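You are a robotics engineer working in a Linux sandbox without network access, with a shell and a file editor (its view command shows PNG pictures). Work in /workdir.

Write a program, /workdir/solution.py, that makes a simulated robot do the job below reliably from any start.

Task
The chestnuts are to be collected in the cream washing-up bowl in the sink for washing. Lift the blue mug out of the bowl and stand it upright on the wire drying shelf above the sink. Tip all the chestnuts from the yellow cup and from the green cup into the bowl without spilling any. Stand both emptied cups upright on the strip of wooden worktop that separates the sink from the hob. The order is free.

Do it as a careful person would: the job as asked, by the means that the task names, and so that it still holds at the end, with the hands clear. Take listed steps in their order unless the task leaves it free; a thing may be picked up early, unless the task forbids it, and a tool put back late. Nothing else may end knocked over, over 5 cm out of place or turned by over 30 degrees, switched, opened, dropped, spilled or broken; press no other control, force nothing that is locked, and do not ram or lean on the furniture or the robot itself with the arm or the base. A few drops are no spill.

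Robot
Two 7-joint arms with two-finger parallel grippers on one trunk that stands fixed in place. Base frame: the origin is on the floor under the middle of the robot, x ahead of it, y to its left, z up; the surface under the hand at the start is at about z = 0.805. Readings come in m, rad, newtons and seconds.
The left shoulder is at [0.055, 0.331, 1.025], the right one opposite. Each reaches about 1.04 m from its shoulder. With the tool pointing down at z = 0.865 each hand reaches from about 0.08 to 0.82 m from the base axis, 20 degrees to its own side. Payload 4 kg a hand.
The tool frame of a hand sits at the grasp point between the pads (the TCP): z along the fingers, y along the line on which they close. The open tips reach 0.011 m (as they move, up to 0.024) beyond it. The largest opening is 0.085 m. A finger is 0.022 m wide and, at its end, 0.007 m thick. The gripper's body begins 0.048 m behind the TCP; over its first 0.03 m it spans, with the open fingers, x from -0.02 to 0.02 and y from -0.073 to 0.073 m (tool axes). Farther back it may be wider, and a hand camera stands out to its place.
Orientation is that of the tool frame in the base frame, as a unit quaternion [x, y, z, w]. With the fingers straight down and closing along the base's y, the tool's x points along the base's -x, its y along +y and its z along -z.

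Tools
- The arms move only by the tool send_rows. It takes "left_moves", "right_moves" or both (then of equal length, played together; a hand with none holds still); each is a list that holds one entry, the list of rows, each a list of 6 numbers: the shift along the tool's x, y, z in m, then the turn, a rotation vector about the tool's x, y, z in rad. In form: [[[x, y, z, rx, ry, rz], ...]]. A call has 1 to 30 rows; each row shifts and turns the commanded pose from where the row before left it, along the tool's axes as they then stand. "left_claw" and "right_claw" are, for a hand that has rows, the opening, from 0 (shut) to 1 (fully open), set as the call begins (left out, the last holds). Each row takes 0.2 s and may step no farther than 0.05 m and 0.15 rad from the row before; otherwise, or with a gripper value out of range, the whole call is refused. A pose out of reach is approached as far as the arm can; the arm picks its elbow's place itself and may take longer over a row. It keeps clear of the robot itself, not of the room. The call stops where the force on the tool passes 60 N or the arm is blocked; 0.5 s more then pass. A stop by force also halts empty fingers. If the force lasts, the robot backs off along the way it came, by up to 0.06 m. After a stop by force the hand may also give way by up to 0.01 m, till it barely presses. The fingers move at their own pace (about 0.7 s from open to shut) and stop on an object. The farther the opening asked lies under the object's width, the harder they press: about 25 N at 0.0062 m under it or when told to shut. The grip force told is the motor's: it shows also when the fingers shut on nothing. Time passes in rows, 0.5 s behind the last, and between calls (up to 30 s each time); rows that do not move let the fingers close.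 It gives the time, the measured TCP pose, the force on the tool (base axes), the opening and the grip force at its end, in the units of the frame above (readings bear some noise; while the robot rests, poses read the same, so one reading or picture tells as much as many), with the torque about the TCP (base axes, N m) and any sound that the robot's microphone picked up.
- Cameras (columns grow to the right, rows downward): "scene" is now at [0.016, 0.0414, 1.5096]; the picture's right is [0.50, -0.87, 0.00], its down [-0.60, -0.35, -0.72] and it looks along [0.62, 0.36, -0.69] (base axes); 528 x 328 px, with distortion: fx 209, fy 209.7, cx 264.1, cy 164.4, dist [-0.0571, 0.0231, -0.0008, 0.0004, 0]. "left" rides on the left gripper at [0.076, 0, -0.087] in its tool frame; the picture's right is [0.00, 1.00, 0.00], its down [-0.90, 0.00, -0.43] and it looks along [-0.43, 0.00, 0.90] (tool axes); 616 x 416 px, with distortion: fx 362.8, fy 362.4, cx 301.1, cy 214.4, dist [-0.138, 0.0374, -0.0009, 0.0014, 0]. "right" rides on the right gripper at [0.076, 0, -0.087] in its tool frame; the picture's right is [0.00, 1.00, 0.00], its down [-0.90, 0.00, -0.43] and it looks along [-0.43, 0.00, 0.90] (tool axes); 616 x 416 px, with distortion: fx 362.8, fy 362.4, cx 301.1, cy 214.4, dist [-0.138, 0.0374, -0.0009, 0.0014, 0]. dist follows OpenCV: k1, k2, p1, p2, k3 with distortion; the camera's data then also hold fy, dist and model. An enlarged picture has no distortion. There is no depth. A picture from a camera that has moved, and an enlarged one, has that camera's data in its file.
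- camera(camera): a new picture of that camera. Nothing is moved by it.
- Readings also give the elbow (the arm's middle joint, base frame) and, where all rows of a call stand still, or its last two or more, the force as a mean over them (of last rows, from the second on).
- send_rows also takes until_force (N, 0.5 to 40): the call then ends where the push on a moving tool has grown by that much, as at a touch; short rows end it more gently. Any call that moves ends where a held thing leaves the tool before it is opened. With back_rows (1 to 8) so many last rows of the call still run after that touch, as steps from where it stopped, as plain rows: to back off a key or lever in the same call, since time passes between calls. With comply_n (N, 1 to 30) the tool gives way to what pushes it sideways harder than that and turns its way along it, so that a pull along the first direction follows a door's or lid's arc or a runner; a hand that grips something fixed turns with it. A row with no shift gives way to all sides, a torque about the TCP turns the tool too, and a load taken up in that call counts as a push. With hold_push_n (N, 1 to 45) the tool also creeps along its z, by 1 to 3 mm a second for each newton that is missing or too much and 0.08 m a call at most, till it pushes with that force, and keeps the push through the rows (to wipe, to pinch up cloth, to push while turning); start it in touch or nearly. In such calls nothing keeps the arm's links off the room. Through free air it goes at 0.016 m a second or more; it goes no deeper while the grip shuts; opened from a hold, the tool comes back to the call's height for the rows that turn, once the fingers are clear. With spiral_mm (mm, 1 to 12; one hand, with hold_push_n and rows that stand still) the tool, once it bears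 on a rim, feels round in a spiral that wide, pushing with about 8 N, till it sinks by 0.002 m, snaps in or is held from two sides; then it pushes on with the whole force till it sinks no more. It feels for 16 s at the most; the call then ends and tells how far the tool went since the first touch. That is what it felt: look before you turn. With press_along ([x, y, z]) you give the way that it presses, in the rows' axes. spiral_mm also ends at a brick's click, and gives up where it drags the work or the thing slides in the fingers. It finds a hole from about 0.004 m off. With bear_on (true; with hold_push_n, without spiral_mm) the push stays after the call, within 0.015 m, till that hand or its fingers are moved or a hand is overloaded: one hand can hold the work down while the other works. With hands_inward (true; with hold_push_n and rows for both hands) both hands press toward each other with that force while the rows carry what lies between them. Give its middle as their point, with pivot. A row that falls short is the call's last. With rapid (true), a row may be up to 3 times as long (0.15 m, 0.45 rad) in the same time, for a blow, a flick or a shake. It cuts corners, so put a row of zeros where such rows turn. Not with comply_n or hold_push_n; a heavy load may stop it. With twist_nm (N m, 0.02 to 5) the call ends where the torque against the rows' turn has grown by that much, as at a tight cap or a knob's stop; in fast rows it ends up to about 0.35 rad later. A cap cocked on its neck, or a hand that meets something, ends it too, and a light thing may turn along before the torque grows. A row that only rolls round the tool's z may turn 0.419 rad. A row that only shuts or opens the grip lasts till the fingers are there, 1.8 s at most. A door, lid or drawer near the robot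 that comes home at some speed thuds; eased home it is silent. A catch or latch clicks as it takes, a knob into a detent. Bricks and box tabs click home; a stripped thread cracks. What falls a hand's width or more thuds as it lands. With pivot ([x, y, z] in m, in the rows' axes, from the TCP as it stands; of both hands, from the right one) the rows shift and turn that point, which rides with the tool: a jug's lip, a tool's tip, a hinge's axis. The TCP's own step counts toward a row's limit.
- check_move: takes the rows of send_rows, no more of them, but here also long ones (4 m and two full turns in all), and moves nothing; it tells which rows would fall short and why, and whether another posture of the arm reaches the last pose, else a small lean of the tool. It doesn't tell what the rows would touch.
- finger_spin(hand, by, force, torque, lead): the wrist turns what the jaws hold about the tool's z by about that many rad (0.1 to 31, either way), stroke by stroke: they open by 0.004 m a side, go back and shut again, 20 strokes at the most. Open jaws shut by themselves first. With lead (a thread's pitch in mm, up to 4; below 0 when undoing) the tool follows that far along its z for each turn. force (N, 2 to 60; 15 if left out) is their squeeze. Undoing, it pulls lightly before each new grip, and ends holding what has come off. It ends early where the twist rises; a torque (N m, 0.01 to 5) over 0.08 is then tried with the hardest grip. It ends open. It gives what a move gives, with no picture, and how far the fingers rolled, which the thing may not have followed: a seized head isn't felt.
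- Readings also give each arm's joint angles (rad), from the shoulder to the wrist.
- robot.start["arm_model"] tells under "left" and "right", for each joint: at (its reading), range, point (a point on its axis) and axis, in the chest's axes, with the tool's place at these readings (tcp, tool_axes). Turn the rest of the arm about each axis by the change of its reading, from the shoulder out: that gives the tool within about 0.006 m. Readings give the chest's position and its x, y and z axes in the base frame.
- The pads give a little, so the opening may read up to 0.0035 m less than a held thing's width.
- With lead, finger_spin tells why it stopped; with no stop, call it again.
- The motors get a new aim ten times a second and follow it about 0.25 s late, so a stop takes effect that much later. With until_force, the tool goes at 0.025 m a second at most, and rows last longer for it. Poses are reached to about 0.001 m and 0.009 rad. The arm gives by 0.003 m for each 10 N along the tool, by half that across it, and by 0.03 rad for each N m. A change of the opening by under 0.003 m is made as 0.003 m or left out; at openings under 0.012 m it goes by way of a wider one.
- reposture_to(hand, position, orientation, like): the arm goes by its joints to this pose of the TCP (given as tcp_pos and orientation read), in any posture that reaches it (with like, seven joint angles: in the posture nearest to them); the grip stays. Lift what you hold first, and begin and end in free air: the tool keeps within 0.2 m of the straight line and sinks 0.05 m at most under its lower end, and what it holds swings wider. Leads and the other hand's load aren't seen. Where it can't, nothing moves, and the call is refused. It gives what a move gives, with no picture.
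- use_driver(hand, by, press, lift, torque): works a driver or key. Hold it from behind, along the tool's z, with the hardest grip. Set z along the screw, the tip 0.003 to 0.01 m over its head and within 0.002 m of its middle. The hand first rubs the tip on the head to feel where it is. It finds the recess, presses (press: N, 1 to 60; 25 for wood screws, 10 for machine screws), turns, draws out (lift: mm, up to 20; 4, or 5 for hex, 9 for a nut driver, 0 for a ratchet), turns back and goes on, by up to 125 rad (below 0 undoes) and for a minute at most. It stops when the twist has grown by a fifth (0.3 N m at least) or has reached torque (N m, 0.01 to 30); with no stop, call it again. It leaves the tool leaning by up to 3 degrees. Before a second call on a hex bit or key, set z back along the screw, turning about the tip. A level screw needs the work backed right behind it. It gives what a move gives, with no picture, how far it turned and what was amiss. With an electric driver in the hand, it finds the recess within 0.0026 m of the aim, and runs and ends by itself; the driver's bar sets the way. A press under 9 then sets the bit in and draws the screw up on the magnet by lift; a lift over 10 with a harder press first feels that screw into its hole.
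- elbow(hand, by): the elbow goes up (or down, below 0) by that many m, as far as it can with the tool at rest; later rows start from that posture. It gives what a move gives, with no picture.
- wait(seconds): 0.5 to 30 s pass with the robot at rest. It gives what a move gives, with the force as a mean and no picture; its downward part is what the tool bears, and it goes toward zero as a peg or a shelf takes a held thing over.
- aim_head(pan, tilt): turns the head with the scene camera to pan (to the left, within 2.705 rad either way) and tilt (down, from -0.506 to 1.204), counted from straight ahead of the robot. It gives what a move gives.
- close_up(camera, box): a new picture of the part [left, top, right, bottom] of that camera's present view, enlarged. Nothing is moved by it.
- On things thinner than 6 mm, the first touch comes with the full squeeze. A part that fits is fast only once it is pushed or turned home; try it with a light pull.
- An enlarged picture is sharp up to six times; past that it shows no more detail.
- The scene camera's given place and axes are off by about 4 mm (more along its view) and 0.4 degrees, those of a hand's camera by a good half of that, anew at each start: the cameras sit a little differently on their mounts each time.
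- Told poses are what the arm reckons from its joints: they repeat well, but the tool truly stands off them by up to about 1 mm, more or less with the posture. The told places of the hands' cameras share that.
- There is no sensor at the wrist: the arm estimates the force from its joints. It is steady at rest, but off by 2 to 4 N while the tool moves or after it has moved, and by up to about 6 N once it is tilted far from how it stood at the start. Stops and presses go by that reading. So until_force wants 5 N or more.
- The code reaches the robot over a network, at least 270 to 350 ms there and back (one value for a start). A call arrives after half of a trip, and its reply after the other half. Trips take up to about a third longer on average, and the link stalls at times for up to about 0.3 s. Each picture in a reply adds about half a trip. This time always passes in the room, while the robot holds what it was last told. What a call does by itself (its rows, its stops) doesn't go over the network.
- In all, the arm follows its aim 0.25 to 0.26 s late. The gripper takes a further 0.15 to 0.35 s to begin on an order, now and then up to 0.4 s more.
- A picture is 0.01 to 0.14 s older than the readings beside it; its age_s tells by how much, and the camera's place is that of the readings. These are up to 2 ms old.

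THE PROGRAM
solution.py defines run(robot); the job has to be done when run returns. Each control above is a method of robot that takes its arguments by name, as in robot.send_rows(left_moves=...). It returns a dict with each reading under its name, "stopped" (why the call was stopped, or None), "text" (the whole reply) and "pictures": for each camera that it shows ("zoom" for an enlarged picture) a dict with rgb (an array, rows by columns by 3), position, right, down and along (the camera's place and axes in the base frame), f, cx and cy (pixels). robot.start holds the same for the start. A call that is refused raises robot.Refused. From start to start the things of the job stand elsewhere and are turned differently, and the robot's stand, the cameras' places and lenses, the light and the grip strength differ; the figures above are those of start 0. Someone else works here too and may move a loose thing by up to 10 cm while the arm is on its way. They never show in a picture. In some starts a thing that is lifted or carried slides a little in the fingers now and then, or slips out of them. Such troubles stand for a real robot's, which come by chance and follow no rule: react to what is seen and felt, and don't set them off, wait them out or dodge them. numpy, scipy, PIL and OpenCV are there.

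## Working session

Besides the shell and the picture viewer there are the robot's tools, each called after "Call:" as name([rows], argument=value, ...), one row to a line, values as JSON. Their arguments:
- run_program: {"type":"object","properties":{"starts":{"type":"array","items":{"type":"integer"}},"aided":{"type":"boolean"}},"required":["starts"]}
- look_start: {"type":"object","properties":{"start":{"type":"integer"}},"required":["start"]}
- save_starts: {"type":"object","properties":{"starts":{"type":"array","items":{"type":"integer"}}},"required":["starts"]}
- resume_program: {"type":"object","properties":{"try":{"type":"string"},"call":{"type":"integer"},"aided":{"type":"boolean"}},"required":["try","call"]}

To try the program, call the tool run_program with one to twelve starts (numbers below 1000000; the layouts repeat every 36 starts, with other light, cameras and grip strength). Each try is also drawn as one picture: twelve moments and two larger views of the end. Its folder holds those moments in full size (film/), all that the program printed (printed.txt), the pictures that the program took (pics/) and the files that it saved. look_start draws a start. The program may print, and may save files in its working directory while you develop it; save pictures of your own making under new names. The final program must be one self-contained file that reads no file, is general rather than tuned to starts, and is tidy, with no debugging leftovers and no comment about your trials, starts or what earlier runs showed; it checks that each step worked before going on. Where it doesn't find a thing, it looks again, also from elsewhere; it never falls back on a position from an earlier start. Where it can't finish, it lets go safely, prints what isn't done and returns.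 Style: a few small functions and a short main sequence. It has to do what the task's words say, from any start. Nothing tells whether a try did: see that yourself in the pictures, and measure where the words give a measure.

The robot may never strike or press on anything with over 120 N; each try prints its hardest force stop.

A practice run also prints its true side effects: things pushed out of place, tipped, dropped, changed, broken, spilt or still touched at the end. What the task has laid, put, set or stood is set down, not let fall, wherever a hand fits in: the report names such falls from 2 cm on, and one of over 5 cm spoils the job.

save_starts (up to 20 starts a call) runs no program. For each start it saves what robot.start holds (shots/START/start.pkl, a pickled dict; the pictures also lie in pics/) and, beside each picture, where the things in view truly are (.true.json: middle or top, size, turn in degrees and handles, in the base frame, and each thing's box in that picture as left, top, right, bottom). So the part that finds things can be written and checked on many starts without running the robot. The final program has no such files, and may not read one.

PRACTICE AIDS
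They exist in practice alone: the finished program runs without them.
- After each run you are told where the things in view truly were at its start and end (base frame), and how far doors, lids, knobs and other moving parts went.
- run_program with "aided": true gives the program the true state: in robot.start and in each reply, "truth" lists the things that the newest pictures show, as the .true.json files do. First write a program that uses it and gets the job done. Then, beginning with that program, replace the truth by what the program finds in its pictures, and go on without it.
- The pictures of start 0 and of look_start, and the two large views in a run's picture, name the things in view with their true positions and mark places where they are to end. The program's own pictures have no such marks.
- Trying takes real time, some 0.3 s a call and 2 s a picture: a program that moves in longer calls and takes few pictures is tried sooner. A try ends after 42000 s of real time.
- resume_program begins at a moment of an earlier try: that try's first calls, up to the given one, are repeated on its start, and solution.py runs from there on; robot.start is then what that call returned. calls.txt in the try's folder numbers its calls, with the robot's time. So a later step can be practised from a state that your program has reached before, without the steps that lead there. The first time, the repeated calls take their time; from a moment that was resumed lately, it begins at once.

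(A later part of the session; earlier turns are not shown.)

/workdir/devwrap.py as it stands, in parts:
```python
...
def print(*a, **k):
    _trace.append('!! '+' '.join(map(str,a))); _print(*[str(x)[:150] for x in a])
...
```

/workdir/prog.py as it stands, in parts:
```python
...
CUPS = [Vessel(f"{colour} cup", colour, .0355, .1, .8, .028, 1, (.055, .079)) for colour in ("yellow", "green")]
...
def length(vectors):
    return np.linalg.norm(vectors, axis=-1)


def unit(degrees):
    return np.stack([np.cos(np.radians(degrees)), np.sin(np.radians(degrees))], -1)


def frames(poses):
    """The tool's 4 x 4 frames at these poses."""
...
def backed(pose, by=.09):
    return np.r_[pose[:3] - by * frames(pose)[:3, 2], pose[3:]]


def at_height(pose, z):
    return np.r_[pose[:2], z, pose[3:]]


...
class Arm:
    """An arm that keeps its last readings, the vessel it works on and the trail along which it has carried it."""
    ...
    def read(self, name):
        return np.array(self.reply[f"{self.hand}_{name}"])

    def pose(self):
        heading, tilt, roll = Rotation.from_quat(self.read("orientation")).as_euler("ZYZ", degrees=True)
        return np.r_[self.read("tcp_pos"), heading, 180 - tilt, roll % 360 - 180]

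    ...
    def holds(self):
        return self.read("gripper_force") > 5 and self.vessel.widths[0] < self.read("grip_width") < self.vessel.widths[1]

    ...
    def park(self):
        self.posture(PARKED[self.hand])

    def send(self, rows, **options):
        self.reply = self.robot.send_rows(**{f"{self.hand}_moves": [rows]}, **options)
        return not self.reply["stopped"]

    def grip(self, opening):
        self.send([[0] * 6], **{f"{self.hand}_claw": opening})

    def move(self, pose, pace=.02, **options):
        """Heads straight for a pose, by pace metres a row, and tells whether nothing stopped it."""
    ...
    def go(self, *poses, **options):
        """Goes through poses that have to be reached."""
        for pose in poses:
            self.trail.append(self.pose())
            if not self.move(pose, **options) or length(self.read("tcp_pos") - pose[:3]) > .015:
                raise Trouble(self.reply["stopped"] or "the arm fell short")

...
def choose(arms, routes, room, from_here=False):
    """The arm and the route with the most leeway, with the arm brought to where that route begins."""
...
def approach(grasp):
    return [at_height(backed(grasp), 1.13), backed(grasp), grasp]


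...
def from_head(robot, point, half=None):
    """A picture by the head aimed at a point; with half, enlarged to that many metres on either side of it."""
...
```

Call:
resume_program(try="010_start82", call=81, aided=true)

```text
start 82: the program ran to its end; ended at 184 s after 10 calls; force stops 0; side effects: plastic beaker tipped; plastic beaker is still touched; plastic beaker was dropped, not set down; picture: runs/017_start82/film.png
truly, at the start (base frame, m): enamel mug middle [0.62, 0.075, 0.879], turned -90.0 degrees; plastic cup middle [0.413, -0.26, 0.85], turned -60.0 degrees; washing up bowl middle [0.62, 0.09, 0.903], turned -90.0 degrees; worktop next to the sink top [0.6, -0.22, 0.8], turned -90.0 degrees; plastic cup middle [0.639, -0.221, 0.85], turned 136.0 degrees; dish cloth middle [0.473, 0.076, 0.931], its own corners [[0.468, 0.174, 0.883], [0.465, -0.015, 0.874], [0.482, -0.021, 0.909], [0.477, 0.165, 0.9]], 15% lying open
truly, at the end (base frame, m): enamel mug middle [0.835, 0.111, 1.078], turned -31.0 degrees; drying shelf top [0.85, 0.055, 1.038], turned -90.0 degrees; plastic cup middle [0.481, -0.376, 0.838], turned -9.0 degrees; washing up bowl middle [0.62, 0.09, 0.903], turned -90.0 degrees; worktop next to the sink top [0.6, -0.22, 0.8], turned -90.0 degrees; plastic cup middle [0.643, -0.217, 0.85], turned 135.0 degrees; frying pan middle [0.948, -0.318, 1.063], turned 180.0 degrees; brass tap spout middle [0.484, 0.58, 1.133], turned to 3.0 degrees (shut -15.0, open 45.0); sink rail drying shelf middle [0.835, 0.055, 1.036], turned to -0.0 degrees (shut 0.0, open 88.0); brass tap hot handle middle [0.41, 0.674, 0.997], turned to 0.0 degrees (shut 0.0, open 120.0); dish cloth middle [0.472, 0.076,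 0.931], its own corners [[0.468, 0.174, 0.883], [0.465, -0.015, 0.874], [0.482, -0.021, 0.909], [0.477, 0.165, 0.9]], 16% lying open; box grater middle [0.95, -0.167, 1.161], turned -90.0 degrees; brass tap cold handle middle [0.548, 0.674, 0.997], turned to 0.0 degrees (shut 0.0, open 120.0); small saute pan middle [0.947, -0.524, 1.084], turned 180.0 degrees
truly, parts that move: brass tap spout turns from -15 (shut) to 45 (open) degrees: 3 at the start, 3 to 3 on the way, 3 at the end; sink rail drying shelf turns from 0 (shut) to 88 (open) degrees: -0 at the start, -0 to -0 on the way, -0 at the end; sink rail drying rack slides from -30 (shut) to 0 (open) mm: 0 at the start, 0 to 0 on the way, -0 at the end; sink rail caddy slides from -90 (shut) to 40 (open) mm: -0 at the start, -0 to -0 on the way, -0 at the end; pan rail first hook slides from -40 (shut) to 40 (open) mm: 0 at the start, 0 to 0 on the way, 0 at the end; brass tap hot handle turns from 0 (shut) to 120 (open) degrees: 0 at the start, 0 to 0 on the way, 0 at the end; brass tap cold handle turns from 0 (shut) to 120 (open) degrees: 0 at the start, 0 to 0 on the way, 0 at the end
172.0 [ 0.479 -0.226  1.08 ] 0.0672 29.2 (array([-5.,  0., 10.]), [0.479, -0.22, 1.07], 4) 
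174.3 [ 0.479 -0.226  1.08 ] 0.066 0.1 (array([-190.,  160.,  130.]), [0.639, -0.221, 0.85], 0) 
178.0 [ 0.689 -0.225  0.975] 0.066 0.1 (array([-116.,  -45.,   51.]), [0.639, -0.221, 0.85], 0) 
180.1 [ 0.688 -0.224  0.907] 0.066 0.2 (array([-57., -42.,  17.]), [0.643, -0.217, 0.85], 1) 
183.4 [ 0.688 -0.224  0.907] 0.066 0.2 (array([-57., -42.,  17.]), [0.643, -0.217, 0.85], 0)
```

```bash
cd /workdir && cat > stress.py <<'E'

def debug(*a): pass
import pickle
def cups(robot,c):
    pic=from_head(robot,np.r_[c,.85]); r=robot.camera(camera='scene')
    return r['truth']
def rel(arm):
    c=arm.robot.camera(camera='right'); r=arm.reply
    p=np.array(r['right_tcp_pos']); R=Rotation.from_quat(r['right_orientation'])
    t=min((t for t in c['truth'] if t['name']=='plastic cup'),key=lambda t:np.linalg.norm(t['centre']-p),default=None)
    return (R.inv().apply(t['centre']-p)*1000).round().astype(int),t['tilt']
def run(robot):
    arm=Arm(robot,'right'); arm.reply=robot.wait(seconds=.5); out=open('stress.txt','w')
    T=cups(robot,np.array([.6,-.05])); B=np.array([t['centre'] for t in T if t['name']=='washing up bowl'][0][:2])
    room=dict(bowl=B,shelf=B+(.23,-.035),strip=B+(-.02,-.31),rims={})
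    C=sorted([t['centre'][:2] for t in T if t['name']=='plastic cup'])
    lost=[]
    for c in C:
        c=np.array(c); arm.vessel=CUPS[0]; first=True
        for rep in range(REPS):
            tilt,ahead,z,claw=VARIANTS[rep%len(VARIANTS)]
            routes=[]
            for h in (60,75,90):
                g=np.r_[c+ahead*unit(h),z,h,tilt,0]; routes.append(approach(g)+[at_height(g,1.05)])
            if first:
                _,route=choose([arm],routes,room); arm.grip(1); first=False; k=[r[0][3] for r in routes].index(route[0][3])
            route=np.array(routes[k])
            arm.go(route[1],route[2],pace=.015); arm.grip(claw); w=[float(arm.read('grip_width'))]; F=arm.read('gripper_force')
            ok=arm.move(at_height(route[2],.95)); r0=rel(arm)
            for i in range(4):
                start=arm.pose(); d=frames(start)[:3,:3].T@[0,0,.02]
                ok=ok and arm.send([[*d,0,0,0]]*7+[[*-d,0,0,0]]*7) and arm.holds()
                w.append(float(arm.read('grip_width')))
                if not ok: break
            if ok:
                r1=rel(arm); arm.move(at_height(route[2],z+.02)); ok=arm.holds()
            print(VARIANTS[rep%len(VARIANTS)],f'F{F:.0f}',[round(x*1e3,1) for x in w],r0[0],(r1[0]-r0[0],r1[1]) if ok else 'LOST',file=out,flush=True)
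            if not ok: arm.grip(1); break
            arm.move(at_height(route[2],z-.04),pace=.0022,until_force=6); arm.grip(1); arm.move(backed(arm.pose()))
            t=min((t for t in robot.camera(camera='right')['truth'] if t['name']=='plastic cup'),key=lambda t:length(t['centre'][:2]-c))
            c=np.array(t['centre'][:2])
            if t['tilt']>10: print('toppled at set-down',file=out,flush=True); break
        arm.move(at_height(arm.pose(),1.13)); arm.park()
E
(cat prog.py stress.py; echo 'VARIANTS=[(57,0,.872,0)]; REPS=10') > solution.py; tail -n1 runs/010_start{86,95,101}/calls.txt
```

```text
==> runs/010_start86/calls.txt <==
154 306.4 s close_up

==> runs/010_start95/calls.txt <==
154 306.8 s close_up

==> runs/010_start101/calls.txt <==
154 316.4 s close_up
```

Call:
resume_program(try="010_start86", call=154, aided=true)

```text
start 86: the program crashed; ended at 308 s after 1 calls; force stops 0; side effects: none; picture: runs/018_start86/film.png
truly, at the start (base frame, m): enamel mug middle [0.67, 0.175, 0.879], turned -90.0 degrees; drying shelf top [0.9, 0.155, 1.038], turned -90.0 degrees; plastic cup middle [0.628, -0.099, 0.85], turned 120.0 degrees; washing up bowl middle [0.67, 0.19, 0.903], turned -90.0 degrees; plastic cup middle [0.756, -0.151, 0.85], turned 74.0 degrees; dish cloth middle [0.523, 0.176, 0.931], its own corners [[0.518, 0.274, 0.883], [0.515, 0.085, 0.874], [0.532, 0.079, 0.909], [0.527, 0.265, 0.9]], 15% lying open
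truly, at the end (base frame, m): enamel mug middle [0.904, 0.211, 1.078], turned -13.0 degrees; drying shelf top [0.9, 0.155, 1.038], turned -90.0 degrees; plastic cup middle [0.577, -0.116, 0.85], turned 130.0 degrees; washing up bowl middle [0.67, 0.19, 0.903], turned -90.0 degrees; plastic cup middle [0.758, -0.115, 0.85], turned 82.0 degrees; brass tap spout middle [0.534, 0.68, 1.133], turned to 3.0 degrees (shut -15.0, open 45.0); brass tap cold handle middle [0.598, 0.774, 0.997], turned to 0.0 degrees (shut 0.0, open 120.0)
truly, parts that move: brass tap spout turns from -15 (shut) to 45 (open) degrees: 3 at the start, 3 to 3 on the way, 3 at the end; brass tap hot handle turns from 0 (shut) to 120 (open) degrees: 0 at the start, 0 to 0 on the way, 0 at the end; brass tap cold handle turns from 0 (shut) to 120 (open) degrees: 0 at the start, 0 to 0 on the way, 0 at the end; sink rail drying shelf turns from 0 (shut) to 88 (open) degrees: -0 at the start, -0 to -0 on the way, -0 at the end; sink rail drying rack slides from -30 (shut) to 0 (open) mm: 0 at the start, 0 to 0 on the way, -0 at the end; sink rail grater hook slides from -10 (shut) to 10 (open) mm: 0 at the start, 0 to 0 on the way, 0 at the end; sink rail caddy slides from -90 (shut) to 40 (open) mm: -0 at the start, -0 to -0 on the way, -0 at the end; pan rail first hook slides from -40 (shut) to 40 (open) mm: 0 at the start, 0 to 0 on the way, 0 at the end
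Traceback (most recent call last):
  File "solution.py", line 619, in run
    T=cups(robot,np.array([.6,-.05])); B=np.array([t['centre'] for t in T if t['name']=='washing up bowl'][0][:2])
  File "solution.py", line 610, in cups
    pic=from_head(robot,np.r_[c,.85]); r=robot.camera(camera='scene')
  File "solution.py", line 392, in from_head
    x, y, z = point - robot.start["pictures"]["scene"]["position"]
                      ~~~~~~~~~~~~~~~~~~~~~~~^^^^^^^^^
KeyError: 'scene'
```

Call:
resume_program(try="010_start101", call=154, aided=true)

```text
start 101: the program crashed; ended at 318 s after 1 calls; force stops 0; side effects: none; picture: runs/019_start101/film.png
truly, at the start (base frame, m): enamel mug middle [0.62, 0.075, 0.879], turned -90.0 degrees; drying shelf top [0.85, 0.055, 1.038], turned -90.0 degrees; plastic cup middle [0.542, -0.257, 0.85], turned -81.0 degrees; washing up bowl middle [0.62, 0.09, 0.903], turned -90.0 degrees; worktop next to the sink top [0.6, -0.22, 0.8], turned -90.0 degrees; plastic cup middle [0.738, -0.266, 0.85], turned 59.0 degrees; dish cloth middle [0.473, 0.076, 0.931], its own corners [[0.468, 0.174, 0.883], [0.465, -0.015, 0.874], [0.482, -0.021, 0.909], [0.477, 0.165, 0.9]], 15% lying open
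truly, at the end (base frame, m): enamel mug middle [0.83, 0.108, 1.078], turned -41.0 degrees; drying shelf top [0.85, 0.055, 1.038], turned -90.0 degrees; plastic cup middle [0.474, -0.221, 0.85], turned -67.0 degrees; washing up bowl middle [0.62, 0.09, 0.903], turned -90.0 degrees; worktop next to the sink top [0.6, -0.22, 0.8], turned -90.0 degrees; plastic cup middle [0.684, -0.219, 0.85], turned 74.0 degrees; brass tap spout middle [0.484, 0.58, 1.133], turned to 3.0 degrees (shut -15.0, open 45.0); brass tap hot handle middle [0.41, 0.674, 0.997], turned to 0.0 degrees (shut 0.0, open 120.0); kettle lid middle [0.348, 1.048, 1.178], turned to -0.0 degrees (shut 0.0, open 82.0); brass tap cold handle middle [0.548, 0.674, 0.997], turned to 0.0 degrees (shut 0.0, open 120.0); electric kettle middle [0.369, 1.023, 1.058], turned -48.0 degrees
truly, parts that move: brass tap spout turns from -15 (shut) to 45 (open) degrees: 3 at the start, 3 to 3 on the way, 3 at the end; brass tap hot handle turns from 0 (shut) to 120 (open) degrees: 0 at the start, 0 to 0 on the way, 0 at the end; kettle lid turns from 0 (shut) to 82 (open) degrees: -0 at the start, -0 to -0 on the way, -0 at the end; sink rail drying shelf turns from 0 (shut) to 88 (open) degrees: -0 at the start, -0 to -0 on the way, -0 at the end; brass tap cold handle turns from 0 (shut) to 120 (open) degrees: 0 at the start, 0 to 0 on the way, 0 at the end; sink rail grater hook slides from -10 (shut) to 10 (open) mm: 0 at the start, 0 to 0 on the way, 0 at the end; pan rail first hook slides from -40 (shut) to 40 (open) mm: 0 at the start, 0 to 0 on the way, 0 at the end
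Traceback (most recent call last):
  File "solution.py", line 619, in run
    T=cups(robot,np.array([.6,-.05])); B=np.array([t['centre'] for t in T if t['name']=='washing up bowl'][0][:2])
  File "solution.py", line 610, in cups
    pic=from_head(robot,np.r_[c,.85]); r=robot.camera(camera='scene')
  File "solution.py", line 392, in from_head
    x, y, z = point - robot.start["pictures"]["scene"]["position"]
                      ~~~~~~~~~~~~~~~~~~~~~~~^^^^^^^^^
KeyError: 'scene'
```

```bash
cd /workdir && tail -n 30 runs/01[89]_*/stress.txt | sed 's/array//; s/  */ /g'
```

```text
==> runs/018_start86/stress.txt <==

==> runs/019_start101/stress.txt <==
```

```bash
cd /workdir && sed -i "s|^    arm=Arm(robot,'right'); arm.reply=robot.wait(seconds=.5); out=|    robot.start['pictures'].update(robot.camera(camera='scene')['pictures'])\n&|" stress.py && (cat prog.py stress.py; echo 'VARIANTS=[(57,0,.872,0)]; REPS=10') > solution.py
```

```text
(no output)
```

Call:
resume_program(try="010_start86", call=154, aided=true)

```text
start 86: the program ran to its end; ended at 461 s after 72 calls; force stops 0; side effects: plastic beaker tipped; plastic beaker tipped; picture: runs/020_start86/film.png
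truly, at the start (base frame, m): enamel mug middle [0.67, 0.175, 0.879], turned -90.0 degrees; drying shelf top [0.9, 0.155, 1.038], turned -90.0 degrees; plastic cup middle [0.628, -0.099, 0.85], turned 120.0 degrees; washing up bowl middle [0.67, 0.19, 0.903], turned -90.0 degrees; plastic cup middle [0.756, -0.151, 0.85], turned 74.0 degrees; dish cloth middle [0.523, 0.176, 0.931], its own corners [[0.518, 0.274, 0.883], [0.515, 0.085, 0.874], [0.532, 0.079, 0.909], [0.527, 0.265, 0.9]], 15% lying open
truly, at the end (base frame, m): enamel mug middle [0.904, 0.211, 1.078], turned -13.0 degrees; drying shelf top [0.9, 0.155, 1.038], turned -90.0 degrees; plastic cup middle [0.61, -0.157, 0.833], turned -117.0 degrees; washing up bowl middle [0.67, 0.19, 0.903], turned -90.0 degrees; worktop next to the sink top [0.65, -0.12, 0.8], turned -90.0 degrees; plastic cup middle [0.971, -0.103, 0.833], turned -69.0 degrees; brass tap spout middle [0.534, 0.68, 1.133], turned to 3.0 degrees (shut -15.0, open 45.0); brass tap hot handle middle [0.46, 0.774, 0.997], turned to 0.0 degrees (shut 0.0, open 120.0); air fryer power key middle [0.105, 0.995, 1.125], slid to -0.0 (shut 0.0, open 0.002); brass tap cold handle middle [0.598, 0.774, 0.997], turned to 0.0 degrees (shut 0.0, open 120.0)
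truly, parts that move: brass tap spout turns from -15 (shut) to 45 (open) degrees: 3 at the start, 3 to 3 on the way, 3 at the end; brass tap hot handle turns from 0 (shut) to 120 (open) degrees: 0 at the start, 0 to 0 on the way, 0 at the end; air fryer power key slides from 0 (shut) to 2 (open) mm: -0 at the start, -0 to -0 on the way, -0 at the end; brass tap cold handle turns from 0 (shut) to 120 (open) degrees: 0 at the start, 0 to 0 on the way, 0 at the end; sink rail drying shelf turns from 0 (shut) to 88 (open) degrees: -0 at the start, -0 to -0 on the way, -0 at the end; pan rail first hook slides from -40 (shut) to 40 (open) mm: 0 at the start, 0 to 0 on the way, 0 at the end; sink rail grater hook slides from -10 (shut) to 10 (open) mm: 0 at the start, 0 to 0 on the way, 0 at the end; pan rail second hook slides from -40 (shut) to 40 (open) mm: -0 at the start, -0 to -0 on the way, -0 at the end
```

Call:
resume_program(try="010_start101", call=154, aided=true)

```text
start 101: the program ran to its end; ended at 1000 s after 313 calls; force stops 0; side effects: none; picture: runs/021_start101/film.png
truly, at the start (base frame, m): enamel mug middle [0.62, 0.075, 0.879], turned -90.0 degrees; drying shelf top [0.85, 0.055, 1.038], turned -90.0 degrees; plastic cup middle [0.542, -0.257, 0.85], turned -81.0 degrees; washing up bowl middle [0.62, 0.09, 0.903], turned -90.0 degrees; worktop next to the sink top [0.6, -0.22, 0.8], turned -90.0 degrees; plastic cup middle [0.738, -0.266, 0.85], turned 59.0 degrees; dish cloth middle [0.473, 0.076, 0.931], its own corners [[0.468, 0.174, 0.883], [0.465, -0.015, 0.874], [0.482, -0.021, 0.909], [0.477, 0.165, 0.9]], 15% lying open
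truly, at the end (base frame, m): enamel mug middle [0.83, 0.108, 1.078], turned -41.0 degrees; drying shelf top [0.85, 0.055, 1.038], turned -90.0 degrees; plastic cup middle [0.463, -0.215, 0.85], turned -64.0 degrees; washing up bowl middle [0.62, 0.09, 0.903], turned -90.0 degrees; worktop next to the sink top [0.6, -0.22, 0.8], turned -90.0 degrees; plastic cup middle [0.676, -0.208, 0.85], turned 82.0 degrees; brass tap spout middle [0.484, 0.58, 1.133], turned to 3.0 degrees (shut -15.0, open 45.0); brass tap hot handle middle [0.41, 0.674, 0.997], turned to 0.0 degrees (shut 0.0, open 120.0); kettle lid middle [0.348, 1.048, 1.178], turned to -0.0 degrees (shut 0.0, open 82.0); brass tap cold handle middle [0.548, 0.674, 0.997], turned to 0.0 degrees (shut 0.0, open 120.0); electric kettle middle [0.369, 1.023, 1.058], turned -48.0 degrees
truly, parts that move: brass tap spout turns from -15 (shut) to 45 (open) degrees: 3 at the start, 3 to 3 on the way, 3 at the end; brass tap hot handle turns from 0 (shut) to 120 (open) degrees: 0 at the start, 0 to 0 on the way, 0 at the end; kettle lid turns from 0 (shut) to 82 (open) degrees: -0 at the start, -0 to -0 on the way, -0 at the end; brass tap cold handle turns from 0 (shut) to 120 (open) degrees: 0 at the start, 0 to 0 on the way, 0 at the end; pan rail first hook slides from -40 (shut) to 40 (open) mm: 0 at the start, 0 to 0 on the way, 0 at the end; sink rail grater hook slides from -10 (shut) to 10 (open) mm: 0 at the start, 0 to 0 on the way, 0 at the end; sink rail drying shelf turns from 0 (shut) to 88 (open) degrees: -0 at the start, -0 to -0 on the way, -0 at the end
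```

```bash
cd /workdir && tail -n 30 runs/02[01]_*/stress.txt | sed 's/array//; s/  */ /g'
```

```text
==> runs/020_start86/stress.txt <==
(57, 0, 0.872, 0) F44 [69.9, 69.9, 69.9, 69.9, 69.9] [-18 0 13] (([-1, 0, 0]), 1)
(57, 0, 0.872, 0) F44 [69.9, 69.9, 69.9, 69.9, 69.9] [-18 -1 13] (([0, 1, 0]), 0)
(57, 0, 0.872, 0) F44 [69.9, 69.9, 69.9, 69.9, 69.9] [-18 0 12] (([-1, 0, 0]), 1)
(57, 0, 0.872, 0) F43 [69.5, 0.0] [-18 0 13] LOST
(57, 0, 0.872, 0) F43 [69.9, 52.1] [-19 0 14] LOST

==> runs/021_start101/stress.txt <==
(57, 0, 0.872, 0) F26 [69.6, 69.6, 69.6, 69.6, 69.6] [-18 -1 13] (([0, 0, 0]), 0)
(57, 0, 0.872, 0) F26 [70.1, 70.1, 70.1, 70.1, 70.1] [-18 -2 13] (([-1, 0, 0]), 0)
(57, 0, 0.872, 0) F25 [69.6, 69.6, 69.6, 69.6, 69.6] [-19 -1 12] (([1, 0, 0]), 0)
(57, 0, 0.872, 0) F26 [69.6, 69.6, 69.6, 69.6, 69.6] [-18 -2 13] (([0, 0, 0]), 0)
(57, 0, 0.872, 0) F26 [69.6, 69.6, 69.6, 69.6, 69.6] [-17 -2 13] (([ 0, 0, -1]), 0)
(57, 0, 0.872, 0) F27 [69.6, 69.6, 69.6, 69.6, 69.6] [-19 -1 12] (([ 0, -1, 1]), 1)
(57, 0, 0.872, 0) F26 [70.1, 70.1, 70.1, 70.1, 70.1] [-19 -1 12] (([0, 0, 0]), 1)
(57, 0, 0.872, 0) F26 [69.6, 69.6, 69.6, 69.6, 69.6] [-17 -2 13] (([ 0, 0, -1]), 0)
(57, 0, 0.872, 0) F26 [69.6, 69.6, 69.6, 69.6, 69.6] [-19 0 12] (([ 1, -1, 0]), 0)
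(57, 0, 0.872, 0) F26 [70.1, 70.1, 70.1, 70.1, 70.1] [-19 -1 13] (([0, 0, 1]), 0)
(57, 0, 0.872, 0) F26 [70.8, 70.8, 70.8, 70.8, 70.8] [-19 -2 12] (([1, 1, 0]), 0)
(57, 0, 0.872, 0) F26 [70.8, 70.8, 70.8, 70.8, 70.8] [-19 -1 13] (([ 1, -1, 1]), 0)
(57, 0, 0.872, 0) F26 [70.8, 70.8, 70.8, 70.8, 70.8] [-19 -1 13] (([ 0, 0, -1]), 0)
(57, 0, 0.872, 0) F26 [70.8, 70.8, 70.8, 70.8, 70.8] [-19 -2 12] (([0, 0, 0]), 0)
(57, 0, 0.872, 0) F26 [70.8, 70.8, 70.8, 70.8, 70.8] [-19 -1 14] (([ 0, 0, -1]), 0)
(57, 0, 0.872, 0) F26 [70.3, 70.3, 70.3, 70.3, 70.3] [-18 -1 13] (([0, 0, 0]), 0)
(57, 0, 0.872, 0) F26 [70.3, 70.3, 70.3, 70.3, 70.3] [-18 -2 13] (([-1, 1, 0]), 0)
(57, 0, 0.872, 0) F26 [70.3, 70.3, 70.3, 70.3, 70.3] [-18 -2 12] (([0, 1, 0]), 0)
(57, 0, 0.872, 0) F26 [70.1, 70.1, 70.1, 70.1, 70.1] [-18 -1 13] (([ 0, -1, -1]), 0)
(57, 0, 0.872, 0) F26 [70.1, 70.1, 70.1, 70.1, 70.1] [-18 -1 12] (([ 0, -1, 1]), 0)
```

```bash
cd /workdir && (cat prog.py stress.py; echo 'VARIANTS=[(80,.006,.875,0)]; REPS=8') > solution.py
```

```text
(no output)
```

Call:
resume_program(try="010_start86", call=154, aided=true)

```text
start 86: the program ran to its end; ended at 420 s after 45 calls; force stops 0; side effects: plastic beaker tipped; plastic beaker tipped; picture: runs/022_start86/film.png
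truly, at the start (base frame, m): enamel mug middle [0.67, 0.175, 0.879], turned -90.0 degrees; drying shelf top [0.9, 0.155, 1.038], turned -90.0 degrees; plastic cup middle [0.628, -0.099, 0.85], turned 120.0 degrees; washing up bowl middle [0.67, 0.19, 0.903], turned -90.0 degrees; plastic cup middle [0.756, -0.151, 0.85], turned 74.0 degrees; dish cloth middle [0.523, 0.176, 0.931], its own corners [[0.518, 0.274, 0.883], [0.515, 0.085, 0.874], [0.532, 0.079, 0.909], [0.527, 0.265, 0.9]], 15% lying open
truly, at the end (base frame, m): enamel mug middle [0.904, 0.211, 1.078], turned -13.0 degrees; drying shelf top [0.9, 0.155, 1.038], turned -90.0 degrees; plastic cup middle [0.444, -0.077, 0.832], turned -45.0 degrees; washing up bowl middle [0.67, 0.19, 0.903], turned -90.0 degrees; worktop next to the sink top [0.65, -0.12, 0.8], turned -90.0 degrees; plastic cup middle [0.831, -0.126, 0.833], turned 67.0 degrees; brass tap spout middle [0.534, 0.68, 1.133], turned to 3.0 degrees (shut -15.0, open 45.0); brass tap hot handle middle [0.46, 0.774, 0.997], turned to 0.0 degrees (shut 0.0, open 120.0); air fryer power key middle [0.105, 0.995, 1.125], slid to -0.0 (shut 0.0, open 0.002); brass tap cold handle middle [0.598, 0.774, 0.997], turned to 0.0 degrees (shut 0.0, open 120.0)
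truly, parts that move: brass tap spout turns from -15 (shut) to 45 (open) degrees: 3 at the start, 3 to 3 on the way, 3 at the end; brass tap hot handle turns from 0 (shut) to 120 (open) degrees: 0 at the start, 0 to 0 on the way, 0 at the end; air fryer power key slides from 0 (shut) to 2 (open) mm: -0 at the start, -0 to -0 on the way, -0 at the end; brass tap cold handle turns from 0 (shut) to 120 (open) degrees: 0 at the start, 0 to 0 on the way, 0 at the end; sink rail drying shelf turns from 0 (shut) to 88 (open) degrees: -0 at the start, -0 to -0 on the way, -0 at the end; pan rail first hook slides from -40 (shut) to 40 (open) mm: 0 at the start, 0 to 0 on the way, 0 at the end; sink rail grater hook slides from -10 (shut) to 10 (open) mm: 0 at the start, 0 to 0 on the way, 0 at the end; pan rail second hook slides from -40 (shut) to 40 (open) mm: -0 at the start, -0 to -0 on the way, -0 at the end
```

```bash
cd /workdir && (cat prog.py stress.py; echo 'VARIANTS=[(57,0,.872,.78)]; REPS=8') > solution.py
```

```text
(no output)
```

Call:
resume_program(try="010_start86", call=154, aided=true)

```text
start 86: the program ran to its end; ended at 437 s after 60 calls; force stops 0; side effects: plastic beaker tipped; plastic beaker tipped; picture: runs/023_start86/film.png
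truly, at the start (base frame, m): enamel mug middle [0.67, 0.175, 0.879], turned -90.0 degrees; drying shelf top [0.9, 0.155, 1.038], turned -90.0 degrees; plastic cup middle [0.628, -0.099, 0.85], turned 120.0 degrees; washing up bowl middle [0.67, 0.19, 0.903], turned -90.0 degrees; plastic cup middle [0.756, -0.151, 0.85], turned 74.0 degrees; dish cloth middle [0.523, 0.176, 0.931], its own corners [[0.518, 0.274, 0.883], [0.515, 0.085, 0.874], [0.532, 0.079, 0.909], [0.527, 0.265, 0.9]], 15% lying open
truly, at the end (base frame, m): enamel mug middle [0.904, 0.211, 1.078], turned -13.0 degrees; drying shelf top [0.9, 0.155, 1.038], turned -90.0 degrees; plastic cup middle [0.577, -0.232, 0.837], turned 172.0 degrees; washing up bowl middle [0.67, 0.19, 0.903], turned -90.0 degrees; worktop next to the sink top [0.65, -0.12, 0.8], turned -90.0 degrees; plastic cup middle [0.654, -0.153, 0.832], turned -160.0 degrees; brass tap spout middle [0.534, 0.68, 1.133], turned to 3.0 degrees (shut -15.0, open 45.0); brass tap hot handle middle [0.46, 0.774, 0.997], turned to 0.0 degrees (shut 0.0, open 120.0); air fryer power key middle [0.105, 0.995, 1.125], slid to -0.0 (shut 0.0, open 0.002); brass tap cold handle middle [0.598, 0.774, 0.997], turned to 0.0 degrees (shut 0.0, open 120.0)
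truly, parts that move: brass tap spout turns from -15 (shut) to 45 (open) degrees: 3 at the start, 3 to 3 on the way, 3 at the end; brass tap hot handle turns from 0 (shut) to 120 (open) degrees: 0 at the start, 0 to 0 on the way, 0 at the end; air fryer power key slides from 0 (shut) to 2 (open) mm: -0 at the start, -0 to -0 on the way, -0 at the end; brass tap cold handle turns from 0 (shut) to 120 (open) degrees: 0 at the start, 0 to 0 on the way, 0 at the end; sink rail drying shelf turns from 0 (shut) to 88 (open) degrees: -0 at the start, -0 to -0 on the way, -0 at the end; pan rail first hook slides from -40 (shut) to 40 (open) mm: 0 at the start, 0 to 0 on the way, 0 at the end; sink rail grater hook slides from -10 (shut) to 10 (open) mm: 0 at the start, 0 to 0 on the way, 0 at the end; pan rail second hook slides from -40 (shut) to 40 (open) mm: -0 at the start, -0 to -0 on the way, -0 at the end
```

```bash
cd /workdir && tail -n 30 runs/02[23]_*/stress.txt | sed 's/array//; s/  */ /g'
```

```text
==> runs/022_start86/stress.txt <==
(80, 0.006, 0.875, 0) F44 [71.1, 60.4] [-25 0 -2] LOST
(80, 0.006, 0.875, 0) F44 [70.7, 70.7, 70.7, 70.7, 70.7] [-25 0 -2] (([-1, 0, 1]), 1)
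(80, 0.006, 0.875, 0) F44 [71.1, 70.7, 70.7, 70.7, 20.5] [-27 0 -1] LOST

==> runs/023_start86/stress.txt <==
(57, 0, 0.872, 0.78) F17 [69.9, 69.9, 69.9, 69.9, 69.9] [-19 0 13] (([-3, 0, -1]), 1)
(57, 0, 0.872, 0.78) F17 [69.5, 69.5, 69.5, 66.9] [-16 0 12] LOST
(57, 0, 0.872, 0.78) F17 [69.9, 71.4, 71.4, 71.4, 71.4] [-51 2 22] (([0, 1, 0]), 5)
(57, 0, 0.872, 0.78) F17 [69.5, 69.5, 66.9] [-18 0 11] LOST
```

```bash
cd /workdir && (cat prog.py stress.py; echo 'VARIANTS=[(57,0,.872,0)]; REPS=6') > solution.py
```

```text
(no output)
```

Call:
resume_program(try="010_start77", call=154, aided=true)

```text
start 77: the program ran to its end; ended at 576 s after 121 calls; force stops 0; side effects: plastic beaker tipped; plastic beaker tipped; picture: runs/024_start77/film.png
truly, at the start (base frame, m): enamel mug middle [0.57, 0.125, 0.879], turned -90.0 degrees; drying shelf top [0.8, 0.105, 1.038], turned -90.0 degrees; plastic cup middle [0.395, -0.153, 0.85], turned 116.0 degrees; washing up bowl middle [0.57, 0.14, 0.903], turned -90.0 degrees; worktop next to the sink top [0.55, -0.17, 0.8], turned -90.0 degrees; plastic cup middle [0.565, -0.162, 0.85], turned 121.0 degrees; dish cloth middle [0.423, 0.126, 0.931], its own corners [[0.418, 0.224, 0.883], [0.415, 0.035, 0.874], [0.432, 0.029, 0.909], [0.427, 0.215, 0.9]], 15% lying open
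truly, at the end (base frame, m): enamel mug middle [0.792, 0.164, 1.078], turned -14.0 degrees; drying shelf top [0.8, 0.105, 1.038], turned -90.0 degrees; plastic cup middle [0.424, -0.23, 0.836], turned 7.0 degrees; washing up bowl middle [0.57, 0.14, 0.903], turned -90.0 degrees; worktop next to the sink top [0.55, -0.17, 0.8], turned -90.0 degrees; plastic cup middle [0.523, -0.127, 0.832], turned -43.0 degrees; brass tap spout middle [0.434, 0.63, 1.133], turned to 3.0 degrees (shut -15.0, open 45.0); brass tap hot handle middle [0.36, 0.724, 0.997], turned to 0.0 degrees (shut 0.0, open 120.0); brass tap cold handle middle [0.498, 0.724, 0.997], turned to 0.0 degrees (shut 0.0, open 120.0)
truly, parts that move: brass tap spout turns from -15 (shut) to 45 (open) degrees: 3 at the start, 3 to 3 on the way, 3 at the end; brass tap hot handle turns from 0 (shut) to 120 (open) degrees: 0 at the start, 0 to 0 on the way, 0 at the end; brass tap cold handle turns from 0 (shut) to 120 (open) degrees: 0 at the start, 0 to 0 on the way, 0 at the end; sink rail drying shelf turns from 0 (shut) to 88 (open) degrees: -0 at the start, -0 to -0 on the way, -0 at the end; sink rail drying rack slides from -30 (shut) to 0 (open) mm: 0 at the start, 0 to 0 on the way, -0 at the end; sink rail grater hook slides from -10 (shut) to 10 (open) mm: 0 at the start, 0 to 0 on the way, 0 at the end; sink rail caddy slides from -90 (shut) to 40 (open) mm: -0 at the start, -0 to -0 on the way, -0 at the end; pan rail first hook slides from -40 (shut) to 40 (open) mm: 0 at the start, 0 to 0 on the way, 0 at the end
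```

Call:
resume_program(try="010_start95", call=154, aided=true)

```text
start 95: the program ran to its end; ended at 613 s after 140 calls; force stops 0; side effects: plastic beaker tipped; picture: runs/025_start95/film.png
truly, at the start (base frame, m): enamel mug middle [0.67, 0.175, 0.879], turned -90.0 degrees; drying shelf top [0.9, 0.155, 1.038], turned -90.0 degrees; plastic cup middle [0.584, -0.07, 0.85], turned 160.0 degrees; washing up bowl middle [0.67, 0.19, 0.903], turned -90.0 degrees; worktop next to the sink top [0.65, -0.12, 0.8], turned -90.0 degrees; plastic cup middle [0.826, -0.105, 0.85], turned 142.0 degrees; dish cloth middle [0.523, 0.176, 0.931], its own corners [[0.518, 0.274, 0.883], [0.515, 0.085, 0.874], [0.532, 0.079, 0.909], [0.527, 0.265, 0.9]], 15% lying open
truly, at the end (base frame, m): enamel mug middle [0.884, 0.207, 1.078], turned -50.0 degrees; drying shelf top [0.9, 0.155, 1.038], turned -90.0 degrees; plastic cup middle [0.661, -0.161, 0.833], turned 63.0 degrees; washing up bowl middle [0.67, 0.19, 0.903], turned -90.0 degrees; worktop next to the sink top [0.65, -0.12, 0.8], turned -90.0 degrees; plastic cup middle [0.699, -0.105, 0.85], turned 153.0 degrees; brass tap spout middle [0.534, 0.68, 1.133], turned to 3.0 degrees (shut -15.0, open 45.0); brass tap hot handle middle [0.46, 0.774, 0.997], turned to 0.0 degrees (shut 0.0, open 120.0); brass tap cold handle middle [0.598, 0.774, 0.997], turned to 0.0 degrees (shut 0.0, open 120.0)
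truly, parts that move: brass tap spout turns from -15 (shut) to 45 (open) degrees: 3 at the start, 3 to 3 on the way, 3 at the end; brass tap hot handle turns from 0 (shut) to 120 (open) degrees: 0 at the start, 0 to 0 on the way, 0 at the end; brass tap cold handle turns from 0 (shut) to 120 (open) degrees: 0 at the start, 0 to 0 on the way, 0 at the end; sink rail drying shelf turns from 0 (shut) to 88 (open) degrees: -0 at the start, -0 to -0 on the way, -0 at the end; sink rail drying rack slides from -30 (shut) to 0 (open) mm: 0 at the start, 0 to 0 on the way, -0 at the end; sink rail grater hook slides from -10 (shut) to 10 (open) mm: 0 at the start, 0 to 0 on the way, 0 at the end; sink rail caddy slides from -90 (shut) to 40 (open) mm: -0 at the start, -0 to -0 on the way, -0 at the end; pan rail first hook slides from -40 (shut) to 40 (open) mm: 0 at the start, 0 to 0 on the way, 0 at the end
```

```bash
cd /workdir && tail -n 30 runs/02[45]_*/stress.txt | sed 's/array//; s/  */ /g; s/(57, 0, 0.872, 0)//'
```

```text
==> runs/024_start77/stress.txt <==
 F44 [70.9, 70.9, 70.9, 70.9, 70.9] [-18 0 14] (([ 1, 0, -2]), 0)
 F44 [70.9, 70.9, 69.9, 69.9, 26.8] [-18 1 13] LOST
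 F44 [70.5, 70.5, 70.5, 70.5, 70.5] [-18 -1 13] (([ 0, 0, -1]), 0)
 F44 [69.9, 69.9, 69.9, 69.9, 69.9] [-18 -1 13] (([ 1, 1, -1]), 1)
 F45 [69.9, 69.9, 69.5, 69.5, 69.5] [-18 0 13] (([ 2, 0, -1]), 0)
 F45 [69.5, 69.5, 69.5, 69.5, 69.5] [-17 -1 13] (([-1, 0, 0]), 0)
 F44 [69.9, 69.9, 71.2, 71.2, 71.2] [-18 -1 12] (([6, 1, 7]), 27)
 F45 [69.5, 69.5, 19.9] [-18 -1 13] LOST

==> runs/025_start95/stress.txt <==
 F22 [69.9, 69.9, 69.9, 69.9, 69.9] [-18 0 14] (([ 1, 1, -1]), 0)
 F22 [70.5, 70.5, 70.5, 70.5, 70.5] [-18 0 13] (([0, 1, 0]), 0)
 F22 [69.9, 47.3] [-18 0 13] LOST
 F22 [69.6, 69.6, 69.6, 69.6, 68.7] [-17 0 15] (([ 4, 0, -3]), 3)
 F21 [69.9, 69.9, 69.9, 69.9, 69.9] [-19 0 13] (([ 1, 0, -1]), 1)
 F22 [69.9, 69.9, 69.6, 69.6, 69.6] [-19 0 13] (([ 2, 0, -2]), 1)
 F22 [69.6, 69.6, 69.6, 69.6, 69.3] [-18 0 12] (([ 3, 0, -1]), 2)
 F22 [69.9, 68.7, 68.7, 68.7, 68.7] [-18 0 12] (([ 5, 0, -3]), 3)
 F22 [69.6, 69.6, 69.6, 69.6, 69.6] [-18 0 12] (([0, 0, 0]), 0)
```

```bash
cd /workdir && python - <<'E'
s=open('stress.py').read()
s=s.replace("tilt,ahead,z,claw=VARIANTS[rep%len(VARIANTS)]","tilt,ahead,side,z,claw,op=VARIANTS[rep%len(VARIANTS)]; arm.vessel=CUPS[0]._replace(widths=(.001,.03) if side else (.055,.079))")
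s=s.replace("c+ahead*unit(h),z","c+ahead*unit(h)+side*unit(h+90),z").replace("arm.grip(1)","arm.grip(op)").replace("print(VARIANTS[rep%len(VARIANTS)],f'F","print(rep%len(VARIANTS),f'F")
open('stress.py','w').write(s)
E
(cat prog.py stress.py; echo 'VARIANTS=[(41,.007,.031,.882,0,.4)]; REPS=7') > solution.py
```

```text
(no output)
```

Call:
resume_program(try="010_start86", call=154, aided=true)

```text
start 86: the program ran to its end; ended at 473 s after 75 calls; force stops 2, the hardest at 66 N; side effects: plastic beaker tipped; plastic beaker tipped; plastic beaker was dropped, not set down; plastic beaker was dropped, not set down; picture: runs/026_start86/film.png
truly, at the start (base frame, m): enamel mug middle [0.67, 0.175, 0.879], turned -90.0 degrees; drying shelf top [0.9, 0.155, 1.038], turned -90.0 degrees; plastic cup middle [0.628, -0.099, 0.85], turned 120.0 degrees; washing up bowl middle [0.67, 0.19, 0.903], turned -90.0 degrees; plastic cup middle [0.756, -0.151, 0.85], turned 74.0 degrees; dish cloth middle [0.523, 0.176, 0.931], its own corners [[0.518, 0.274, 0.883], [0.515, 0.085, 0.874], [0.532, 0.079, 0.909], [0.527, 0.265, 0.9]], 15% lying open
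truly, at the end (base frame, m): enamel mug middle [0.904, 0.211, 1.078], turned -13.0 degrees; drying shelf top [0.9, 0.155, 1.038], turned -90.0 degrees; plastic cup middle [0.559, -0.119, 0.833], turned 177.0 degrees; washing up bowl middle [0.67, 0.19, 0.903], turned -90.0 degrees; worktop next to the sink top [0.65, -0.12, 0.8], turned -90.0 degrees; plastic cup middle [0.761, -0.112, 0.833], turned 10.0 degrees; brass tap spout middle [0.534, 0.68, 1.133], turned to 3.0 degrees (shut -15.0, open 45.0); brass tap hot handle middle [0.46, 0.774, 0.997], turned to 0.0 degrees (shut 0.0, open 120.0); air fryer power key middle [0.105, 0.995, 1.125], slid to -0.0 (shut 0.0, open 0.002); brass tap cold handle middle [0.598, 0.774, 0.997], turned to 0.0 degrees (shut 0.0, open 120.0)
truly, parts that move: brass tap spout turns from -15 (shut) to 45 (open) degrees: 3 at the start, 3 to 3 on the way, 3 at the end; brass tap hot handle turns from 0 (shut) to 120 (open) degrees: 0 at the start, 0 to 0 on the way, 0 at the end; air fryer power key slides from 0 (shut) to 2 (open) mm: -0 at the start, -0 to -0 on the way, -0 at the end; brass tap cold handle turns from 0 (shut) to 120 (open) degrees: 0 at the start, 0 to 0 on the way, 0 at the end; sink rail drying shelf turns from 0 (shut) to 88 (open) degrees: -0 at the start, -0 to -0 on the way, -0 at the end; pan rail first hook slides from -40 (shut) to 40 (open) mm: 0 at the start, 0 to 0 on the way, 0 at the end; sink rail grater hook slides from -10 (shut) to 10 (open) mm: 0 at the start, 0 to 0 on the way, 0 at the end; pan rail second hook slides from -40 (shut) to 40 (open) mm: -0 at the start, -0 to -0 on the way, -0 at the end
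```

```bash
cd /workdir && (cat prog.py stress.py; echo 'VARIANTS=[(50,0,0,.896,0,1)]; REPS=7') > solution.py
```

```text
(no output)
```

Call:
resume_program(try="010_start86", call=154, aided=true)

```text
start 86: the program ran to its end; ended at 409 s after 46 calls; force stops 0; side effects: plastic beaker tipped; plastic beaker tipped; picture: runs/027_start86/film.png
truly, at the start (base frame, m): enamel mug middle [0.67, 0.175, 0.879], turned -90.0 degrees; drying shelf top [0.9, 0.155, 1.038], turned -90.0 degrees; plastic cup middle [0.628, -0.099, 0.85], turned 120.0 degrees; washing up bowl middle [0.67, 0.19, 0.903], turned -90.0 degrees; plastic cup middle [0.756, -0.151, 0.85], turned 74.0 degrees; dish cloth middle [0.523, 0.176, 0.931], its own corners [[0.518, 0.274, 0.883], [0.515, 0.085, 0.874], [0.532, 0.079, 0.909], [0.527, 0.265, 0.9]], 15% lying open
truly, at the end (base frame, m): enamel mug middle [0.904, 0.211, 1.078], turned -13.0 degrees; drying shelf top [0.9, 0.155, 1.038], turned -90.0 degrees; plastic cup middle [-0.277, 0.133, 0.033], turned -6.0 degrees; washing up bowl middle [0.67, 0.19, 0.903], turned -90.0 degrees; worktop next to the sink top [0.65, -0.12, 0.8], turned -90.0 degrees; plastic cup middle [0.873, -0.105, 0.833], turned 102.0 degrees; brass tap spout middle [0.534, 0.68, 1.133], turned to 3.0 degrees (shut -15.0, open 45.0); brass tap hot handle middle [0.46, 0.774, 0.997], turned to 0.0 degrees (shut 0.0, open 120.0); air fryer power key middle [0.105, 0.995, 1.125], slid to -0.0 (shut 0.0, open 0.002); brass tap cold handle middle [0.598, 0.774, 0.997], turned to 0.0 degrees (shut 0.0, open 120.0)
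truly, parts that move: brass tap spout turns from -15 (shut) to 45 (open) degrees: 3 at the start, 3 to 3 on the way, 3 at the end; brass tap hot handle turns from 0 (shut) to 120 (open) degrees: 0 at the start, 0 to 0 on the way, 0 at the end; air fryer power key slides from 0 (shut) to 2 (open) mm: -0 at the start, -0 to -0 on the way, -0 at the end; brass tap cold handle turns from 0 (shut) to 120 (open) degrees: 0 at the start, 0 to 0 on the way, 0 at the end; sink rail drying shelf turns from 0 (shut) to 88 (open) degrees: -0 at the start, -0 to -0 on the way, -0 at the end; pan rail first hook slides from -40 (shut) to 40 (open) mm: 0 at the start, 0 to 0 on the way, 0 at the end; sink rail grater hook slides from -10 (shut) to 10 (open) mm: 0 at the start, 0 to 0 on the way, 0 at the end; pan rail second hook slides from -40 (shut) to 40 (open) mm: -0 at the start, -0 to -0 on the way, -0 at the end
```

```bash
cd /workdir && tail -n 30 runs/02[67]_*/stress.txt | sed 's/array//; s/  */ /g'
```

```text
==> runs/026_start86/stress.txt <==
0 F43 [15.2, 9.5, 8.4, 8.4, 8.4] [-15 27 31] (([2, 1, 0]), 19)
0 F44 [14.4, 11.8, 11.8, 11.8, 9.9] [-20 26 31] (([3, 2, 2]), 14)
0 F43 [16.3, 6.5, 6.5] [-23 24 29] LOST
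0 F44 [15.2, 7.6, 7.6, 7.6, 7.6] [-16 29 39] (([2, 0, 1]), 18)
0 F44 [13.3, 12.9, 12.9, 5.7] [-22 26 29] LOST

==> runs/027_start86/stress.txt <==
0 F44 [72.6, 72.6, 72.6, 72.6, 72.6] [-36 0 30] (([-1, 1, -1]), 1)
0 F44 [72.6, 72.6, 72.6, 72.6, 60.8] [-35 0 30] LOST
0 F44 [72.6, 72.6, 5.7] [-35 1 29] LOST
```

```bash
cd /workdir && python - <<'E'
s=open('stress.py').read()
s=s.replace("""                ok=ok and arm.send([[*d,0,0,0]]*7+[[*-d,0,0,0]]*7) and arm.holds()
""","""                if not arm.send([[*d,0,0,0]]*7+[[*-d,0,0,0]]*7):
                    print('   stop',arm.reply['stopped'][:110],arm.read('tcp_pos'),arm.read('wrist_force'),rel(arm),file=out); arm.move(start)
                ok=arm.holds()
""")
open('stress.py','w').write(s)
E
(cat prog.py stress.py; echo 'VARIANTS=[(41,.007,.031,.882,0,.4),(25,.005,.032,.88,0,.4)]; REPS=8') > solution.py
```

```text
(no output)
```

Call:
resume_program(try="010_start77", call=154, aided=true)

```text
start 77: the program ran to its end; ended at 511 s after 97 calls; force stops 0; side effects: plastic beaker tipped; plastic beaker tipped; picture: runs/028_start77/film.png
truly, at the start (base frame, m): enamel mug middle [0.57, 0.125, 0.879], turned -90.0 degrees; drying shelf top [0.8, 0.105, 1.038], turned -90.0 degrees; plastic cup middle [0.395, -0.153, 0.85], turned 116.0 degrees; washing up bowl middle [0.57, 0.14, 0.903], turned -90.0 degrees; worktop next to the sink top [0.55, -0.17, 0.8], turned -90.0 degrees; plastic cup middle [0.565, -0.162, 0.85], turned 121.0 degrees; dish cloth middle [0.423, 0.126, 0.931], its own corners [[0.418, 0.224, 0.883], [0.415, 0.035, 0.874], [0.432, 0.029, 0.909], [0.427, 0.215, 0.9]], 15% lying open
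truly, at the end (base frame, m): enamel mug middle [0.792, 0.164, 1.078], turned -14.0 degrees; drying shelf top [0.8, 0.105, 1.038], turned -90.0 degrees; plastic cup middle [0.479, -0.147, 0.833], turned 86.0 degrees; washing up bowl middle [0.57, 0.14, 0.903], turned -90.0 degrees; worktop next to the sink top [0.55, -0.17, 0.8], turned -90.0 degrees; plastic cup middle [0.632, -0.175, 0.833], turned -178.0 degrees; brass tap spout middle [0.434, 0.63, 1.133], turned to 3.0 degrees (shut -15.0, open 45.0); brass tap hot handle middle [0.36, 0.724, 0.997], turned to 0.0 degrees (shut 0.0, open 120.0); brass tap cold handle middle [0.498, 0.724, 0.997], turned to 0.0 degrees (shut 0.0, open 120.0); kettle lid middle [0.298, 1.098, 1.178], turned to -0.0 degrees (shut 0.0, open 82.0)
truly, parts that move: brass tap spout turns from -15 (shut) to 45 (open) degrees: 3 at the start, 3 to 3 on the way, 3 at the end; brass tap hot handle turns from 0 (shut) to 120 (open) degrees: 0 at the start, 0 to 0 on the way, 0 at the end; brass tap cold handle turns from 0 (shut) to 120 (open) degrees: 0 at the start, 0 to 0 on the way, 0 at the end; kettle lid turns from 0 (shut) to 82 (open) degrees: -0 at the start, -0 to -0 on the way, -0 at the end; pan rail first hook slides from -40 (shut) to 40 (open) mm: 0 at the start, 0 to 0 on the way, 0 at the end; sink rail grater hook slides from -10 (shut) to 10 (open) mm: 0 at the start, 0 to 0 on the way, 0 at the end; sink rail drying shelf turns from 0 (shut) to 88 (open) degrees: -0 at the start, -0 to -0 on the way, -0 at the end
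```

```bash
cd /workdir && tail -n 40 runs/028_*/stress.txt | sed 's/array//g; s/  */ /g'
```

```text
 stop stopped in row 4 (right hand): the held thing left the tool; the commanded pose is now the measured one [ 0.4026 -0.1677 1.0119] [ 0.5 -3.1 -1.1] (([-103, 80, 146]), 84)
0 F44 [14.4, 0.0] [-20 26 30] LOST
0 F45 [16.3, 10.1, 10.1, 10.1, 10.1] [-17 27 31] (([0, 0, 0]), 14)
1 F45 [10.8, 10.4, 10.4, 9.7, 9.7] [-13 27 29] (([2, 1, 2]), 6)
0 F45 [14.8, 14.4, 14.4, 14.4, 14.4] [-23 24 28] (([0, 0, 0]), 8)
1 F44 [10.8, 10.1, 10.1, 10.1, 10.1] [-13 27 28] (([-1, 0, 1]), 5)
0 F45 [16.0, 6.8, 6.1, 6.1, 6.1] [-19 27 31] (([ 20, 2, -16]), 45)
toppled at set-down
```

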